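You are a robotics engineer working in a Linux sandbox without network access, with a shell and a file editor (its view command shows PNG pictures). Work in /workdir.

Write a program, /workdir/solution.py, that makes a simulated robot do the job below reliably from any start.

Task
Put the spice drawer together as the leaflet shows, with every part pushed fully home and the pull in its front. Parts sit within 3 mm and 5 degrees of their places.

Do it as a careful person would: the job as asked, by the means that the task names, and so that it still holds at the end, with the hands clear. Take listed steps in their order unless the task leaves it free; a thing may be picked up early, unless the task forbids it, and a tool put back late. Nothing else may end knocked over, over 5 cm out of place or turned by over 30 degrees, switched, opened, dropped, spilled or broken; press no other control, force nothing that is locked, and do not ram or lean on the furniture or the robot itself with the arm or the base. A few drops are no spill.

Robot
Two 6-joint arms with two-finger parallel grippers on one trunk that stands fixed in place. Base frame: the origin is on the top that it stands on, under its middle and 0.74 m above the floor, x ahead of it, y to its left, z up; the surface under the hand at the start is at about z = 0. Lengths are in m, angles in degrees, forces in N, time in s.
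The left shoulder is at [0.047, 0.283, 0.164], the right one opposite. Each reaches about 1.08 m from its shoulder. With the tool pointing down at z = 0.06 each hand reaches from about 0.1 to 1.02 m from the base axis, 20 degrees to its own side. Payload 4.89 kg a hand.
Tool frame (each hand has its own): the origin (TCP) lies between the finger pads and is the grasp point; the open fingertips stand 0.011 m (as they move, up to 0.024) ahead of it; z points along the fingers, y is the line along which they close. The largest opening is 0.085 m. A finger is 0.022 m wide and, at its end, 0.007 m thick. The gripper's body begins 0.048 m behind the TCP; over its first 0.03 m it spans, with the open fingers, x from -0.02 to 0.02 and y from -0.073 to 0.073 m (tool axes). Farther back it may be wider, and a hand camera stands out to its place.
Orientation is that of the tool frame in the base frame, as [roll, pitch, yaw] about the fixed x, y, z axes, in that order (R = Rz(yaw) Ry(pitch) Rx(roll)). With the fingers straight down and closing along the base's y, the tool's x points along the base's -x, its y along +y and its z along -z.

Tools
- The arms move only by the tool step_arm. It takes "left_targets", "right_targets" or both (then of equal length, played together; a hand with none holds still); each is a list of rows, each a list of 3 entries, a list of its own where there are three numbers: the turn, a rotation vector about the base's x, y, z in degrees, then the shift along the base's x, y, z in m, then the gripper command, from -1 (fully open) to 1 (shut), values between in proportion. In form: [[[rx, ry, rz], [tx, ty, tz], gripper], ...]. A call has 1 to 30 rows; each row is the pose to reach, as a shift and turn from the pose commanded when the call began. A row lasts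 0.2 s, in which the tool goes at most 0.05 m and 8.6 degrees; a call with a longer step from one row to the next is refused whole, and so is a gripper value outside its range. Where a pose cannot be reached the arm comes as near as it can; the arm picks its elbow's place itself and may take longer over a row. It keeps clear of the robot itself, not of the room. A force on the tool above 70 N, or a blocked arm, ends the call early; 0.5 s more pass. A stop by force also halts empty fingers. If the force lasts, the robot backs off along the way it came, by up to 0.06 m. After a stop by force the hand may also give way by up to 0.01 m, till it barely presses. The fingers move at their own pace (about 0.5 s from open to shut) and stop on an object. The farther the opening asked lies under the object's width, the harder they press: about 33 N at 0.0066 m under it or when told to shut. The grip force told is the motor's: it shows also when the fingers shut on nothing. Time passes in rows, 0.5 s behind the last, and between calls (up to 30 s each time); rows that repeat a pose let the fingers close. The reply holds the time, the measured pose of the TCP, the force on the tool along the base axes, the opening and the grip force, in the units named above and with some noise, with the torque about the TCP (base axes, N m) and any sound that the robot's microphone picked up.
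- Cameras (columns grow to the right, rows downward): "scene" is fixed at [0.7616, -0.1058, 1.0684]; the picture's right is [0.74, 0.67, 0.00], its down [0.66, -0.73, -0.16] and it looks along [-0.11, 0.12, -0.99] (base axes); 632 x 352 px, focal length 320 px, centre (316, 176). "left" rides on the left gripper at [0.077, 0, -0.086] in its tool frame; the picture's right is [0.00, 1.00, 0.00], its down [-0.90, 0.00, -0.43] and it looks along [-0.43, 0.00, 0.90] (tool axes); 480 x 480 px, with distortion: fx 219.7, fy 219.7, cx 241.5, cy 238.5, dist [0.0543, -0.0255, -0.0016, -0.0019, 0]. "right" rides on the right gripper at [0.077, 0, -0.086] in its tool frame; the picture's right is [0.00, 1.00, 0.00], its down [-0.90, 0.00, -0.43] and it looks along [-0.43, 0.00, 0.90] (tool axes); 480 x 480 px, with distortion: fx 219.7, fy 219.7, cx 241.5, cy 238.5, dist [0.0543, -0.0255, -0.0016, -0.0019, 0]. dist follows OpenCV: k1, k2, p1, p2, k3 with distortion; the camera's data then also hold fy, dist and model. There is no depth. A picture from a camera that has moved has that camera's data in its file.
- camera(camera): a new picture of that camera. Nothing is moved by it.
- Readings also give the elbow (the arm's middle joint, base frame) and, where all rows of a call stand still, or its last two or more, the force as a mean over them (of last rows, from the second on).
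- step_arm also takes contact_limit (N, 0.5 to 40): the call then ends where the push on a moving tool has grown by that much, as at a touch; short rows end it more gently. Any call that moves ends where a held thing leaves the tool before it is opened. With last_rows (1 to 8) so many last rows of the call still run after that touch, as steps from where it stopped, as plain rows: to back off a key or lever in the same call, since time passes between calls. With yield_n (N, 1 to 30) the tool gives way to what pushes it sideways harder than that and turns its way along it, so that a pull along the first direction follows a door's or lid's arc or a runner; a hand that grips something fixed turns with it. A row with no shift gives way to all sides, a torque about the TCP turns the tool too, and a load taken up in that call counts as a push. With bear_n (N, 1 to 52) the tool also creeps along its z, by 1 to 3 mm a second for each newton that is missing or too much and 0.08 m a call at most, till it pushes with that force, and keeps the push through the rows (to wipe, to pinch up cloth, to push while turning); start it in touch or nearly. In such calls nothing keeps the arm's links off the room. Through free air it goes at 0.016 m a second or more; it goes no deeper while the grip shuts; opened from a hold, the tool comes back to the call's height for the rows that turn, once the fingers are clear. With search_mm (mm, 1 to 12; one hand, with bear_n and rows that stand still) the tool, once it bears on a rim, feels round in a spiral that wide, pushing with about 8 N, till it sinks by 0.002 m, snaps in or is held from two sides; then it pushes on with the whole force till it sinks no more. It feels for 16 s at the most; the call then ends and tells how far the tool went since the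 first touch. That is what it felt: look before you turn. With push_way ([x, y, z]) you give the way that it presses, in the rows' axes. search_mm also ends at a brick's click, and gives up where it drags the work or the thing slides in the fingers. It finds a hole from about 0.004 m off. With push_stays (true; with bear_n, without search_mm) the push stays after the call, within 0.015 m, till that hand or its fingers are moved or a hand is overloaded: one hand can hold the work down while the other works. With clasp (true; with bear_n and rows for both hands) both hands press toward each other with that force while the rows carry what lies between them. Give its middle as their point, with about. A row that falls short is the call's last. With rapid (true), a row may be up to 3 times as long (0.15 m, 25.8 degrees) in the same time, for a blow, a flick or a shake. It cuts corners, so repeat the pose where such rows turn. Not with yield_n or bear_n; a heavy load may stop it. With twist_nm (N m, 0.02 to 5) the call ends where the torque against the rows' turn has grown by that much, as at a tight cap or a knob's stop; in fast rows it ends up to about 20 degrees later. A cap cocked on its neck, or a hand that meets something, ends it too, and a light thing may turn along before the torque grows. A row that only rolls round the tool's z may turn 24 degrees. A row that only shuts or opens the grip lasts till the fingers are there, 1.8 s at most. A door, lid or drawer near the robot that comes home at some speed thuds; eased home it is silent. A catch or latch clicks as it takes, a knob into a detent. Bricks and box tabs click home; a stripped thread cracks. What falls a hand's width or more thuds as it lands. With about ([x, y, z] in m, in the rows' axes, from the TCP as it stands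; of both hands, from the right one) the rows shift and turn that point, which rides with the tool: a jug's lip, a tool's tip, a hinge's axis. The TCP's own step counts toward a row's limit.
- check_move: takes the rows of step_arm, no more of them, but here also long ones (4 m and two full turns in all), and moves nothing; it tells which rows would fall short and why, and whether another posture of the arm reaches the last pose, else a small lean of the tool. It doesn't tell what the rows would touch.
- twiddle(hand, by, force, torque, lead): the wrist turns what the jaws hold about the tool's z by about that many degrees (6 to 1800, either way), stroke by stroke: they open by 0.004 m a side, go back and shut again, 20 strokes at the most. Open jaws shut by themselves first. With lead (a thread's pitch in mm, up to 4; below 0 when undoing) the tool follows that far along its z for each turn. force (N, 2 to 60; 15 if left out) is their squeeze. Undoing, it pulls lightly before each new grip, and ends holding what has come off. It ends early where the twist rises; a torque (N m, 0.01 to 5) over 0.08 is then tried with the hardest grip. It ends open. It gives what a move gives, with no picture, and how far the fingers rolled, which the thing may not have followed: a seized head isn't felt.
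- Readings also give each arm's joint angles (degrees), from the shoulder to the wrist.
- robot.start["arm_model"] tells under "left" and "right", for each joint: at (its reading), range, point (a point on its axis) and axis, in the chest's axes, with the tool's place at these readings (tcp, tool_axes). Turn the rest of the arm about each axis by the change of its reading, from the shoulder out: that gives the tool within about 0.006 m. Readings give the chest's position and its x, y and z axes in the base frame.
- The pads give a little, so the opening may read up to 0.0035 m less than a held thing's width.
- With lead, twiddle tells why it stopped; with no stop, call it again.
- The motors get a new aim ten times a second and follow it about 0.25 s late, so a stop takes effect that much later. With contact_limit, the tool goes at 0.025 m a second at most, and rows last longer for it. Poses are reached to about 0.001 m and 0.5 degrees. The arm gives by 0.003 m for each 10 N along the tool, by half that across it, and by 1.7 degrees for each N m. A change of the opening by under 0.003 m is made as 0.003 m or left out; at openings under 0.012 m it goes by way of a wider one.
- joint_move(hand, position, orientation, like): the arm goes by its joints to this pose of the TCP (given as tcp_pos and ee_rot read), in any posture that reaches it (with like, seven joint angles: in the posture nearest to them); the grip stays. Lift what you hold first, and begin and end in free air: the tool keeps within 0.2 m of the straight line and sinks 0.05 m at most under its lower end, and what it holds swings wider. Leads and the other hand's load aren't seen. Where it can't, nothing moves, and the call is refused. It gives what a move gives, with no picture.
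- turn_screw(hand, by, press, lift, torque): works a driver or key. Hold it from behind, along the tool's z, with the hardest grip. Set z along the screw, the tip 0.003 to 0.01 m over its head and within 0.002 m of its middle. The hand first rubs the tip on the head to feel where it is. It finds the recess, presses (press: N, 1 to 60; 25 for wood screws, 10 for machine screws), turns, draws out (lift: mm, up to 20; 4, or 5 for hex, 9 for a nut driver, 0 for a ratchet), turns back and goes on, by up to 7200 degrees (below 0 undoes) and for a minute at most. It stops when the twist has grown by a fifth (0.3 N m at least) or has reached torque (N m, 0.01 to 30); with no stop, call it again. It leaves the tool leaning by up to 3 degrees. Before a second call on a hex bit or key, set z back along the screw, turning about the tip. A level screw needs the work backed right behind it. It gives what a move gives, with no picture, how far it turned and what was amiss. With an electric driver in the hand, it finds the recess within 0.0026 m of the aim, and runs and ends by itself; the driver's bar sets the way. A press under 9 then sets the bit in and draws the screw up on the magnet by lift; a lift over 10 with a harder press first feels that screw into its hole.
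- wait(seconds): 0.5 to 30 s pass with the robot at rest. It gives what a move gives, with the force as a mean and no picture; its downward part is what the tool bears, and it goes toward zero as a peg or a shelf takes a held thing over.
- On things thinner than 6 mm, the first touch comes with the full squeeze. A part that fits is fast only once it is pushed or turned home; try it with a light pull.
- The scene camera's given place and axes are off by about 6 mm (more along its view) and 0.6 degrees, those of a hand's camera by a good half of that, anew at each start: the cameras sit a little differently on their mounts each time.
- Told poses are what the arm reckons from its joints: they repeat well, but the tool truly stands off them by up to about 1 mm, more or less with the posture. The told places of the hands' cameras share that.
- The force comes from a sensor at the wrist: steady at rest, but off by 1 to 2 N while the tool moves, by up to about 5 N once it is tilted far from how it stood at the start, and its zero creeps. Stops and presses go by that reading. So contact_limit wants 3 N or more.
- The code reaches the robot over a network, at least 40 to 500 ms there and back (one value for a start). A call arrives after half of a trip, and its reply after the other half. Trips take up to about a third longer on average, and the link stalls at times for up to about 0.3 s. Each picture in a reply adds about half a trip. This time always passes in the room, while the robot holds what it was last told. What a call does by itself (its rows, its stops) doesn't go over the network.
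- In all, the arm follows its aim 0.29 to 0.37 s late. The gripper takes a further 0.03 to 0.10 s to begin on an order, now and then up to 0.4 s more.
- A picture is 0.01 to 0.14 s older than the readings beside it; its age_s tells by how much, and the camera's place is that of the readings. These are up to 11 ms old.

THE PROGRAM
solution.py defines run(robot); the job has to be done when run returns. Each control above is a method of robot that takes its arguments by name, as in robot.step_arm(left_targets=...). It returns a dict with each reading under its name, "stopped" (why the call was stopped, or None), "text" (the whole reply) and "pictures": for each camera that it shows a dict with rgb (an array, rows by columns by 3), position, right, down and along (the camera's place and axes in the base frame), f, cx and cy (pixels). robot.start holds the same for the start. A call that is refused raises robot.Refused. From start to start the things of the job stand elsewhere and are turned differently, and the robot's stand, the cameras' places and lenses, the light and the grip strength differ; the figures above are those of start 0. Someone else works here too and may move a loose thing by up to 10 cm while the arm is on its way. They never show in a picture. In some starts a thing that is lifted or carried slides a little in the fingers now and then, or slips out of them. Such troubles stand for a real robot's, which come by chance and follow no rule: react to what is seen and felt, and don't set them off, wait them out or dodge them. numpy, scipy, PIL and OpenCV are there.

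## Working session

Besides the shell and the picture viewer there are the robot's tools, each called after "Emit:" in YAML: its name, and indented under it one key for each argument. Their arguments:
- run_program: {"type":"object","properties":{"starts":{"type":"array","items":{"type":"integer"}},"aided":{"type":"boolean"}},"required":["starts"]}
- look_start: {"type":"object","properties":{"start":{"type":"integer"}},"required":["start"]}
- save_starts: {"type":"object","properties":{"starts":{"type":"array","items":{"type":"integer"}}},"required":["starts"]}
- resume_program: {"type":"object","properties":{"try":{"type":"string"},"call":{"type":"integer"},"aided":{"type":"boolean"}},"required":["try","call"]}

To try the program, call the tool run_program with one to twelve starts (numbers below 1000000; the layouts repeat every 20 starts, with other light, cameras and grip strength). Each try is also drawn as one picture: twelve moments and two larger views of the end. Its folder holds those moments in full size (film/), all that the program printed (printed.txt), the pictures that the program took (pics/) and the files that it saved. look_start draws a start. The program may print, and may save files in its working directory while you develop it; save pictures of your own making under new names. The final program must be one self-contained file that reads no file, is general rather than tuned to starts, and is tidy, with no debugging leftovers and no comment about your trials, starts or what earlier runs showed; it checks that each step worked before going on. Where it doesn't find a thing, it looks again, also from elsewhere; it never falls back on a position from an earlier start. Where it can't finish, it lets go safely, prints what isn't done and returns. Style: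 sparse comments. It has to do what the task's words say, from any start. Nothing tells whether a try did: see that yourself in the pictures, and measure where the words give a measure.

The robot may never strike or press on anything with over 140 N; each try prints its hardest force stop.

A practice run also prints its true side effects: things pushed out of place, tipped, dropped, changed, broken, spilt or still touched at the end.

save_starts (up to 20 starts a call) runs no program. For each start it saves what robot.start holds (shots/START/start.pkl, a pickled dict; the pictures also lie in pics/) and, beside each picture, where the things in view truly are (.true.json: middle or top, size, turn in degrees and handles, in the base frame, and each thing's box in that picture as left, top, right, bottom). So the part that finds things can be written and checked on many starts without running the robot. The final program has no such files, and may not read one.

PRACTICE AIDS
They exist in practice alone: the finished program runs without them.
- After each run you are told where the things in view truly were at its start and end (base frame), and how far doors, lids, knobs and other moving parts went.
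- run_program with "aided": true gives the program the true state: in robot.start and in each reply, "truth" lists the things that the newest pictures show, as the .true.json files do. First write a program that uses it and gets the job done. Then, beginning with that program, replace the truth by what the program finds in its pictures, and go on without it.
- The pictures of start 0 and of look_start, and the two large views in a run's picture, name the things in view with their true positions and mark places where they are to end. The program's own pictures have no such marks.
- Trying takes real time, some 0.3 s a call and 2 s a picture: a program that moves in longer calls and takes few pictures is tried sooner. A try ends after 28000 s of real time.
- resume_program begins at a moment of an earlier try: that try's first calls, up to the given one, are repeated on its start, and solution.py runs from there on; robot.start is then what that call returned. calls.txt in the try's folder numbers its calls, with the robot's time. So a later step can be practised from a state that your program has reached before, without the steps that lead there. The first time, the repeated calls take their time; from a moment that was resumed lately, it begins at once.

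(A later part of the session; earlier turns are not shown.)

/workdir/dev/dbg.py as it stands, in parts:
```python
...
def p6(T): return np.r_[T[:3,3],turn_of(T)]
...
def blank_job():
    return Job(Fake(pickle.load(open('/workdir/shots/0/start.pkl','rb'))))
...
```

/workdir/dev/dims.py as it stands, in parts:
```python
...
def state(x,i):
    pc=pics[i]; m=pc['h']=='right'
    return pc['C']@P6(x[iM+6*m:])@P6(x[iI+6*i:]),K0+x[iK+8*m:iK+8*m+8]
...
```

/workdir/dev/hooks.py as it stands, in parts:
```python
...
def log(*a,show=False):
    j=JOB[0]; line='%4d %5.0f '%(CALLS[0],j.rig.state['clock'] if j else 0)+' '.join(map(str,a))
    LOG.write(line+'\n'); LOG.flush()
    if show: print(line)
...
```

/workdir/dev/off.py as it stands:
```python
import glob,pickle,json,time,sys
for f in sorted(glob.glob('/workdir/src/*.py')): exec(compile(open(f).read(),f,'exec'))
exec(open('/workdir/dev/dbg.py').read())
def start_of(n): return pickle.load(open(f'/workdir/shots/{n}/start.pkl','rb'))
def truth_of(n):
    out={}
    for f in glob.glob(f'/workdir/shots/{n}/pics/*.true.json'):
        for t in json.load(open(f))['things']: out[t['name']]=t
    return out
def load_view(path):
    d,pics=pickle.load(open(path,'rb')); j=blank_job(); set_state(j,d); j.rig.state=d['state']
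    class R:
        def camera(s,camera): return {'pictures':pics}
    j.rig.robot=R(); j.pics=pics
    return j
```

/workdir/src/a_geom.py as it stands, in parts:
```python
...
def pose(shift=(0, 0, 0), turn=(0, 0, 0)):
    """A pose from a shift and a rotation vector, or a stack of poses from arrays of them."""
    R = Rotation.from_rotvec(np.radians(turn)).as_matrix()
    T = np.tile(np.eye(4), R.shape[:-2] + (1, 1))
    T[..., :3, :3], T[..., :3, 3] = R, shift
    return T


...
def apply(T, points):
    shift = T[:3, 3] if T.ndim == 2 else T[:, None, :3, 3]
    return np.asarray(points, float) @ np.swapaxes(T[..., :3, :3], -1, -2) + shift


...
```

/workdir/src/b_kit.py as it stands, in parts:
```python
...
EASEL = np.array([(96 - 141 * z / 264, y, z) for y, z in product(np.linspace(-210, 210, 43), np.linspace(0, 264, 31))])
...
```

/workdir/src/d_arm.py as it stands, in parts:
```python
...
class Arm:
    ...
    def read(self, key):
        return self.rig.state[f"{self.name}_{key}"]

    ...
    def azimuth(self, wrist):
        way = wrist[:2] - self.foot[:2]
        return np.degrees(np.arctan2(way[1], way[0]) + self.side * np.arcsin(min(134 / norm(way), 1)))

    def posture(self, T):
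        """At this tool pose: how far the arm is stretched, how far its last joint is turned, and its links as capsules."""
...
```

View /tmp/m.png

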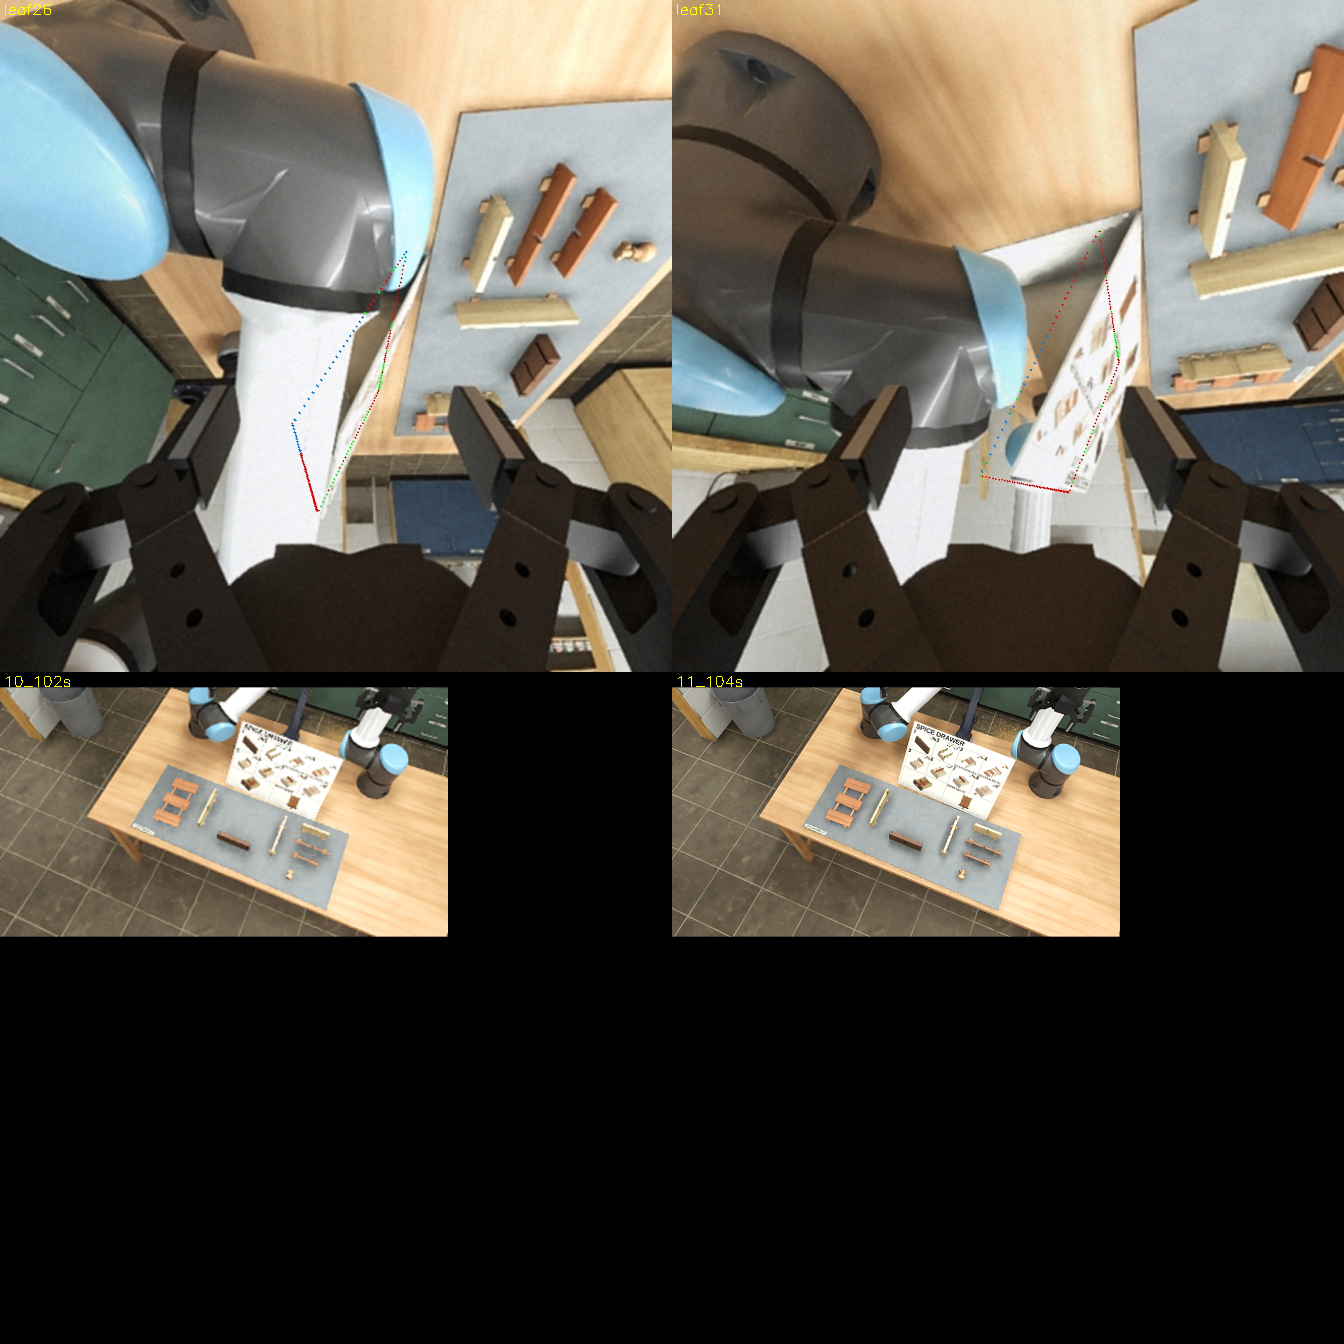

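```bash
cd /workdir && cat > dev/t_leaf6.py <<'EOF'
exec(open('dev/off.py').read())
j=load_view('runs/047_start119/v011.pkl')
print(p6(j.leaflet.T))
for n in range(9,20):
    j=load_view('runs/047_start119/v%03d.pkl'%n)
    for a in j.arms:
        st,tw,links=a.posture(a.pose)
        print(n,j.rig.state['clock'],a.name,a.pose[:3,3],'az %.1f'%a.azimuth(apply(a.pose,(0,0,-242))),a.read('joint angles'),'elbow',1000*np.array(a.read('elbow')),links[1][1],[round(j.easel.query(np.linspace(p,q,40))[0].min()-r) for p,q,r in links])
EOF
python3 dev/t_leaf6.py; grep -c . runs/047_start119/log.txt; python3 - <<'EOF'
import json,glob
for f in sorted(glob.glob('/workdir/runs/047_start119/pics/*.json'))[:3]: print(f, open(f).read()[:300])
EOF
```

```text
[203.8  -41.69   0.     0.     0.   -12.8 ]
9 94.7 left [561.8  55.2 106.1] az -23.5 [23.6, 23.8, 0.0, 97.8, 121.6, 90.0, 23.5] elbow [213.9 344.9 553.1] [161.83 224.92 553.  ] [194, 125, 228, 241, 222, 247, 211]
9 94.7 right [ 329.6 -240.1  639.4] az 9.1 [9.1, -8.3, 0.0, 49.1, 40.8, 89.8, 9.1] elbow [  -1.9 -423.2  584.9] [ -22.69 -293.6   584.65] [58, 52, 348, 589, 585, 453, 475]
10 110.8 left [565.6 -47.  141.3] az -31.5 [31.6, 30.0, 0.0, 82.4, 112.4, 90.1, 31.0] elbow [237.1 303.  532.1] [168.78 191.12 532.14] [213, 120, 225, 284, 266, 287, 251]
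10 110.8 right [ 529.7 -130.4  176.9] az 0.5 [0.5, 4.4, 0.0, 124.0, 138.6, 51.2, 16.2] elbow [  93.1 -413.   588. ] [  91.37 -281.81  587.83] [37, 16, 258, 253, 232, 282, 241]
11 131.2 left [568.4 -48.  111.2] az -31.5 [31.5, 32.0, 0.0, 83.9, 116.0, 90.1, 31.0] elbow [248.3 295.9 524.9] [179.92 184.52 524.43] [213, 112, 216, 273, 254, 275, 240]
11 131.2 right [ 529.6 -130.4  177. ] az 0.5 [0.5, 4.4, 0.0, 124.0, 138.6, 51.3, 16.2] elbow [  91.8 -412.9  588. ] [  91.2  -281.81  587.84] [37, 16, 258, 253, 232, 282, 241]
12 140.6 left [ 561.9 -264.7  105.9] az -44.7 [44.7, 55.6, 0.0, 42.7, 98.3, 90.1, 44.7] elbow [304.  168.1 403.9] [212.14  75.15 404.12] [235, 42, 131, 316, 300, 310, 274]
12 140.6 right [ 329.5 -240.2  639.5] az 9.3 [9.3, -8.4, 0.0, 49.1, 41.0, 90.0, 9.4] elbow [  -2.  -423.   585.1] [ -23.6  -293.94  584.57] [59, 52, 349, 588, 585, 453, 474]
13 156.0 left [ 564.1 -163.1  141.4] az -39.2 [39.2, 41.2, 0.0, 63.6, 104.9, 90.1, 39.2] elbow [273.1 238.2 484. ] [189.85 135.92 483.64] [228, 92, 194, 310, 293, 308, 273]
13 156.0 right [ 560.5 -247.2  161.8] az -14.0 [-14.0, 5.6, 0.0, 120.7, 122.3, 50.3, -6.5] elbow [ 102.1 -423.   587. ] [ 133.82 -296.31  587.03] [4, 3, 295, 316, 298, 326, 286]
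14 175.7 left [ 567.  -162.7  111.6] az -39.0 [39.0, 42.7, 0.0, 65.5, 108.3, 90.1, 40.1] elbow [280.2 233.2 476.1] [197.02 131.28 476.41] [227, 86, 187, 298, 281, 297, 261]
14 175.7 right [ 560.5 -247.2  161.8] az -14.0 [-14.0, 5.6, 0.0, 120.7, 122.3, 50.3, -6.5] elbow [ 102.1 -423.   587. ] [ 133.82 -296.31  587.03] [4, 3, 295, 316, 298, 326, 286]
15 185.9 left [329.7 240.  640. ] az -9.4 [9.5, -8.0, 0.0, 48.7, 40.6, 90.2, 9.5] elbow [  0.  422.9 585.1] [-21.76 293.57 584.88] [159, 164, 416, 584, 584, 427, 463]
15 185.9 right [ 478.3 -162.3  110.7] az 15.7 [15.7, 7.7, 0.0, 118.7, 126.3, 89.8, 15.7] elbow [ 113.1 -397.9  585.1] [  77.52 -271.77  585.23] [74, 40, 240, 224, 207, 220, 185]
16 200.4 left [630.2 -31.  139.4] az -18.3 [18.3, 29.7, 0.0, 91.3, 131.4, 61.6, 21.1] elbow [258.2 347.  533. ] [216.57 222.66 533.13] [181, 98, 251, 287, 266, 327, 285]
16 200.4 right [ 478.  -163.3  130.6] az 15.7 [15.6, 5.9, 0.0, 117.3, 123.1, 89.9, 15.2] elbow [ 100.1 -402.   586.9] [  64.59 -275.44  586.85] [74, 44, 245, 233, 216, 229, 194]
17 212.5 left [329.9 239.8 639.8] az -9.2 [9.2, -8.1, 0.0, 48.7, 40.5, 89.9, 9.2] elbow [  0.1 423.  585.1] [-20.92 293.19 584.93] [159, 163, 416, 584, 584, 427, 463]
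17 212.5 right [ 541.1 -406.1   90.9] az -14.4 [-14.5, 8.3, 0.0, 121.6, 130.0, 90.1, 77.5] elbow [ 121.1 -429.1  585.1] [ 154.25 -301.92  584.55] [3, 4, 297, 312, 293, 319, 329]
18 238.6 left [504.9  -3.9 109.1] az -18.0 [18.0, 19.0, 0.0, 116.4, 147.5, 57.0, 21.4] elbow [190.  371.  566.1] [149.23 245.83 565.81] [180, 129, 201, 153, 133, 198, 154]
18 238.6 right [ 404.  -105.9   35.8] az 25.8 [25.8, 12.8, 0.0, 127.2, 140.1, 90.2, -64.1] elbow [ 142.  -373.   577.9] [  85.25 -254.51  578.35] [97, 53, 182, 121, 106, 110, 139]
19 252.4 left [ 641.6 -101.4   41.6] az -26.4 [26.4, 52.9, 0.0, 56.7, 96.4, 72.1, -63.2] elbow [361.  263.2 419.9] [302.14 145.55 420.37] [201, 18, 197, 377, 361, 339, 347]
19 252.4 right [ 404.  -105.9   35.8] az 25.8 [25.8, 12.9, 0.0, 127.2, 140.1, 90.2, -64.1] elbow [ 142.  -373.   577.9] [  85.25 -254.51  578.35] [97, 53, 182, 121, 106, 110, 139]
912
/workdir/runs/047_start119/pics/000_left.json {"position": [0.4819, 0.0563, 0.4476], "right": [0.0014, 1.0, -0.0001], "down": [0.9023, -0.0012, 0.4311], "along": [0.4311, -0.0007, -0.9023], "f": 219.7, "cx": 241.5, "cy": 238.5, "fy": 219.7, "dist": [0.0543, -0.0255, -0.0016, -0.0019, 0], "model": "radial", "age_s": 0.111}
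/workdir/runs/047_start119/pics/000_right.json {"position": [0.2128, -0.2604, 0.3956], "right": [0.0022, 1.0, 0.0], "down": [0.9026, -0.002, 0.4305], "along": [0.4305, -0.001, -0.9026], "f": 219.7, "cx": 241.5, "cy": 238.5, "fy": 219.7, "dist": [0.0543, -0.0255, -0.0016, -0.0019, 0], "model": "radial", "age_s": 0.122}
/workdir/runs/047_start119/pics/000_scene.json {"position": [0.9329, -0.0999, 1.0487], "right": [-0.176, 0.9844, 0.0], "down": [0.897, 0.1604, -0.4118], "along": [-0.4054, -0.0725, -0.9113], "f": 448.3, "cx": 316.0, "cy": 176.0, "age_s": 0.114}
```

```bash
cd /workdir && cat > dev/t_leaf7.py <<'EOF'
exec(open('dev/off.py').read())
import re
j=blank_job()
for r in sorted(glob.glob('runs/03[2-9]*')+glob.glob('runs/04[0-7]*')):
    vs=sorted(glob.glob(r+'/v???.pkl'))
    if len(vs)<20: continue
    trees=None; best={}
    for f in vs:
        d,_=pickle.load(open(f,'rb')); j.rig.state=d['state']
        if trees is None or f.endswith('009.pkl'):
            L=d['leaflet']; best={}
            trees={w:cKDTree(apply(L,np.array([(-96+52*z/264,y,z) for y in np.linspace(-w,w,21) for z in np.linspace(0,264,31)]))) for w in (30,60,90)}; trees['sheet']=cKDTree(apply(L,EASEL))
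        for a,m in zip(j.arms,d['arms']):
            a.foot=m[5]; links=a.posture(a.pose)[2][:2]
            for w,t in trees.items():
                best[w]=min(best.get(w,999),*[t.query(np.linspace(p,q,20))[0].min()-rr for p,q,rr in links])
    moved=[l.split('leaflet')[1].strip() for l in open(r+'/log.txt') if 'TRUE spice drawer leaflet' in l]
    n=int(r.split('start')[1])%20
    if min(best.values())<15 or moved: print(r[5:],n,p6(L)[[0,1,5]].round(),{k:round(v) for k,v in best.items()},moved)
EOF
python3 dev/t_leaf7.py
```

```text
032_start46 6 [ 203. -244.   34.] {30: 14, 60: 4, 90: 4, 'sheet': 13} []
032_start48 8 [205. -17.  10.] {30: 164, 60: 136, 90: 107, 'sheet': 12} []
032_start50 10 [225. 116.   7.] {30: 82, 60: 58, 90: 35, 'sheet': 13} []
032_start51 11 [209. -28.  -5.] {30: 159, 60: 129, 90: 100, 'sheet': 7} []
032_start52 12 [179. 109.   5.] {30: 74, 60: 45, 90: 15, 'sheet': -17} ['[199. 114. 133.] yaw 91.0 tilt 0']
032_start59 19 [204. -39. -13.] {30: 149, 60: 122, 90: 95, 'sheet': -1} ['[221. -44. 133.] yaw 81.0 tilt 0', '[235. -49. 133.] yaw 85.0 tilt 0']
033_start61 1 [190.  45.   0.] {30: 105, 60: 88, 90: 73, 'sheet': 2} []
033_start64 4 [201.  26.   3.] {30: 131, 60: 104, 90: 79, 'sheet': 4} []
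033_start66 6 [ 207. -240.   36.] {30: 13, 60: 8, 90: 8, 'sheet': 12} []
033_start70 10 [227. 117.   8.] {30: 86, 60: 60, 90: 36, 'sheet': 10} []
033_start72 12 [181. 107.   6.] {30: 51, 60: 37, 90: 17, 'sheet': -13} ['[206. 113. 133.] yaw 90.0 tilt 0', '[197. 113. 133.] yaw 91.0 tilt 0']
035_start72 12 [181. 107.   6.] {30: 81, 60: 52, 90: 24, 'sheet': -35} ['[220. 117. 133.] yaw 87.0 tilt 0']
035_start79 19 [199. -41. -13.] {30: 105, 60: 84, 90: 65, 'sheet': -19} ['[239. -55. 133.] yaw 86.0 tilt 0']
035_start81 1 [198.  47.   1.] {30: 135, 60: 106, 90: 77, 'sheet': 4} ['[215.  53. 133.] yaw 87.0 tilt 0']
035_start84 4 [203.  28.   3.] {30: 143, 60: 116, 90: 89, 'sheet': 9} ['[213.  29. 133.] yaw 90.0 tilt 0']
037_start72 12 [181. 107.   6.] {30: 78, 60: 48, 90: 18, 'sheet': -9} []
038_start104 4 [203.  26.   3.] {30: 131, 60: 104, 90: 78, 'sheet': 1} []
038_start86 6 [ 202. -244.   35.] {30: 13, 60: 3, 90: 3, 'sheet': 12} []
038_start92 12 [179. 109.   6.] {30: 50, 60: 36, 90: 15, 'sheet': -16} ['[205. 110. 133.] yaw 91.0 tilt 0', '[197. 109. 133.] yaw 91.0 tilt 0']
039_start101 1 [197.  48.   2.] {30: 138, 60: 110, 90: 82, 'sheet': 13} []
041_start102 2 [204. -24.   0.] {30: 164, 60: 137, 90: 111, 'sheet': 14} []
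042_start112 12 [180. 109.   5.] {30: 47, 60: 33, 90: 16, 'sheet': 9} ['[188. 112. 133.] yaw 94.0 tilt 0']
043_start105 5 [183.  11.  -4.] {30: 140, 60: 114, 90: 87, 'sheet': 9} []
043_start109 9 [212.  74. -10.] {30: 89, 60: 64, 90: 41, 'sheet': 13} []
044_start109 9 [211.  74. -11.] {30: 89, 60: 63, 90: 40, 'sheet': 13} []
044_start110 10 [229. 117.   8.] {30: 88, 60: 62, 90: 37, 'sheet': 13} []
045_start109 9 [211.  74. -11.] {30: 89, 60: 64, 90: 41, 'sheet': 13} []
045_start61 1 [189.  45.   0.] {30: 65, 60: 46, 90: 30, 'sheet': 1} []
045_start84 4 [203.  28.   3.] {30: 142, 60: 115, 90: 88, 'sheet': 6} []
046_start106 6 [ 206. -241.   35.] {30: 13, 60: 8, 90: 8, 'sheet': 11} []
046_start84 4 [203.  29.   3.] {30: 142, 60: 115, 90: 89, 'sheet': 8} []
047_start106 6 [ 201. -243.   34.] {30: 12, 60: 4, 90: 4, 'sheet': 12} []
047_start119 19 [204. -42. -13.] {30: 105, 60: 85, 90: 66, 'sheet': -3} ['[230. -41. 133.] yaw 82.0 tilt 0']
```

```bash
cd /workdir && sed -i 's/for w in (30,60,90)/for w in (130,170,210)/' dev/t_leaf7.py && python3 dev/t_leaf7.py | cut -c1-150
```

```text
032_start46 6 [ 203. -244.   34.] {130: 4, 170: 4, 210: 4, 'sheet': 13} []
032_start48 8 [205. -17.  10.] {130: 71, 170: 38, 210: 13, 'sheet': 12} []
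032_start50 10 [225. 116.   7.] {130: 9, 170: 0, 210: 0, 'sheet': 13} []
032_start51 11 [209. -28.  -5.] {130: 61, 170: 24, 210: -9, 'sheet': 7} []
032_start52 12 [179. 109.   5.] {130: -23, 170: -43, 210: -43, 'sheet': -17} ['[199. 114. 133.] yaw 91.0 tilt 0']
032_start59 19 [204. -39. -13.] {130: 55, 170: 15, 210: -24, 'sheet': -1} ['[221. -44. 133.] yaw 81.0 tilt 0', '[235. -49. 133.] yaw 85.0 tilt 0']
033_start61 1 [190.  45.   0.] {130: 39, 170: 6, 210: -15, 'sheet': 2} []
033_start64 4 [201.  26.   3.] {130: 46, 170: 18, 210: 5, 'sheet': 4} []
033_start66 6 [ 207. -240.   36.] {130: 8, 170: 8, 210: 8, 'sheet': 12} []
033_start70 10 [227. 117.   8.] {130: 9, 170: 0, 210: 0, 'sheet': 10} []
033_start72 12 [181. 107.   6.] {130: -22, 170: -56, 210: -57, 'sheet': -13} ['[206. 113. 133.] yaw 90.0 tilt 0', '[197. 113. 133.] yaw 91.0 tilt 0']
035_start72 12 [181. 107.   6.] {130: -8, 170: -32, 210: -48, 'sheet': -35} ['[220. 117. 133.] yaw 87.0 tilt 0']
035_start79 19 [199. -41. -13.] {130: 47, 170: 13, 210: -27, 'sheet': -19} ['[239. -55. 133.] yaw 86.0 tilt 0']
035_start81 1 [198.  47.   1.] {130: 41, 170: 3, 210: -37, 'sheet': 4} ['[215.  53. 133.] yaw 87.0 tilt 0']
035_start84 4 [203.  28.   3.] {130: 56, 170: 23, 210: -17, 'sheet': 9} ['[213.  29. 133.] yaw 90.0 tilt 0']
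037_start72 12 [181. 107.   6.] {130: -22, 170: -56, 210: -57, 'sheet': -9} []
038_start104 4 [203.  26.   3.] {130: 45, 170: 16, 210: 2, 'sheet': 1} []
038_start86 6 [ 202. -244.   35.] {130: 3, 170: 3, 210: 3, 'sheet': 12} []
038_start92 12 [179. 109.   6.] {130: -24, 170: -56, 210: -56, 'sheet': -16} ['[205. 110. 133.] yaw 91.0 tilt 0', '[197. 109. 133.] yaw 91.0 tilt 0']
039_start101 1 [197.  48.   2.] {130: 48, 170: 19, 210: 3, 'sheet': 13} []
041_start102 2 [204. -24.   0.] {130: 77, 170: 47, 210: 15, 'sheet': 14} []
042_start112 12 [180. 109.   5.] {130: -21, 170: -39, 210: -39, 'sheet': 9} ['[188. 112. 133.] yaw 94.0 tilt 0']
043_start105 5 [183.  11.  -4.] {130: 54, 170: 26, 210: 10, 'sheet': 9} []
043_start109 9 [212.  74. -10.] {130: 18, 170: 14, 210: 14, 'sheet': 13} []
044_start109 9 [211.  74. -11.] {130: 18, 170: 14, 210: 14, 'sheet': 13} []
044_start110 10 [229. 117.   8.] {130: 11, 170: 2, 210: 2, 'sheet': 13} []
045_start109 9 [211.  74. -11.] {130: 18, 170: 14, 210: 14, 'sheet': 13} []
045_start61 1 [189.  45.   0.] {130: 18, 170: 5, 210: -17, 'sheet': 1} []
045_start84 4 [203.  28.   3.] {130: 54, 170: 25, 210: 6, 'sheet': 6} []
046_start106 6 [ 206. -241.   35.] {130: 8, 170: 8, 210: 8, 'sheet': 11} []
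046_start84 4 [203.  29.   3.] {130: 55, 170: 27, 210: 9, 'sheet': 8} []
047_start106 6 [ 201. -243.   34.] {130: 4, 170: 4, 210: 4, 'sheet': 12} []
047_start119 19 [204. -42. -13.] {130: 49, 170: 13, 210: -27, 'sheet': -3} ['[230. -41. 133.] yaw 82.0 tilt 0']
```

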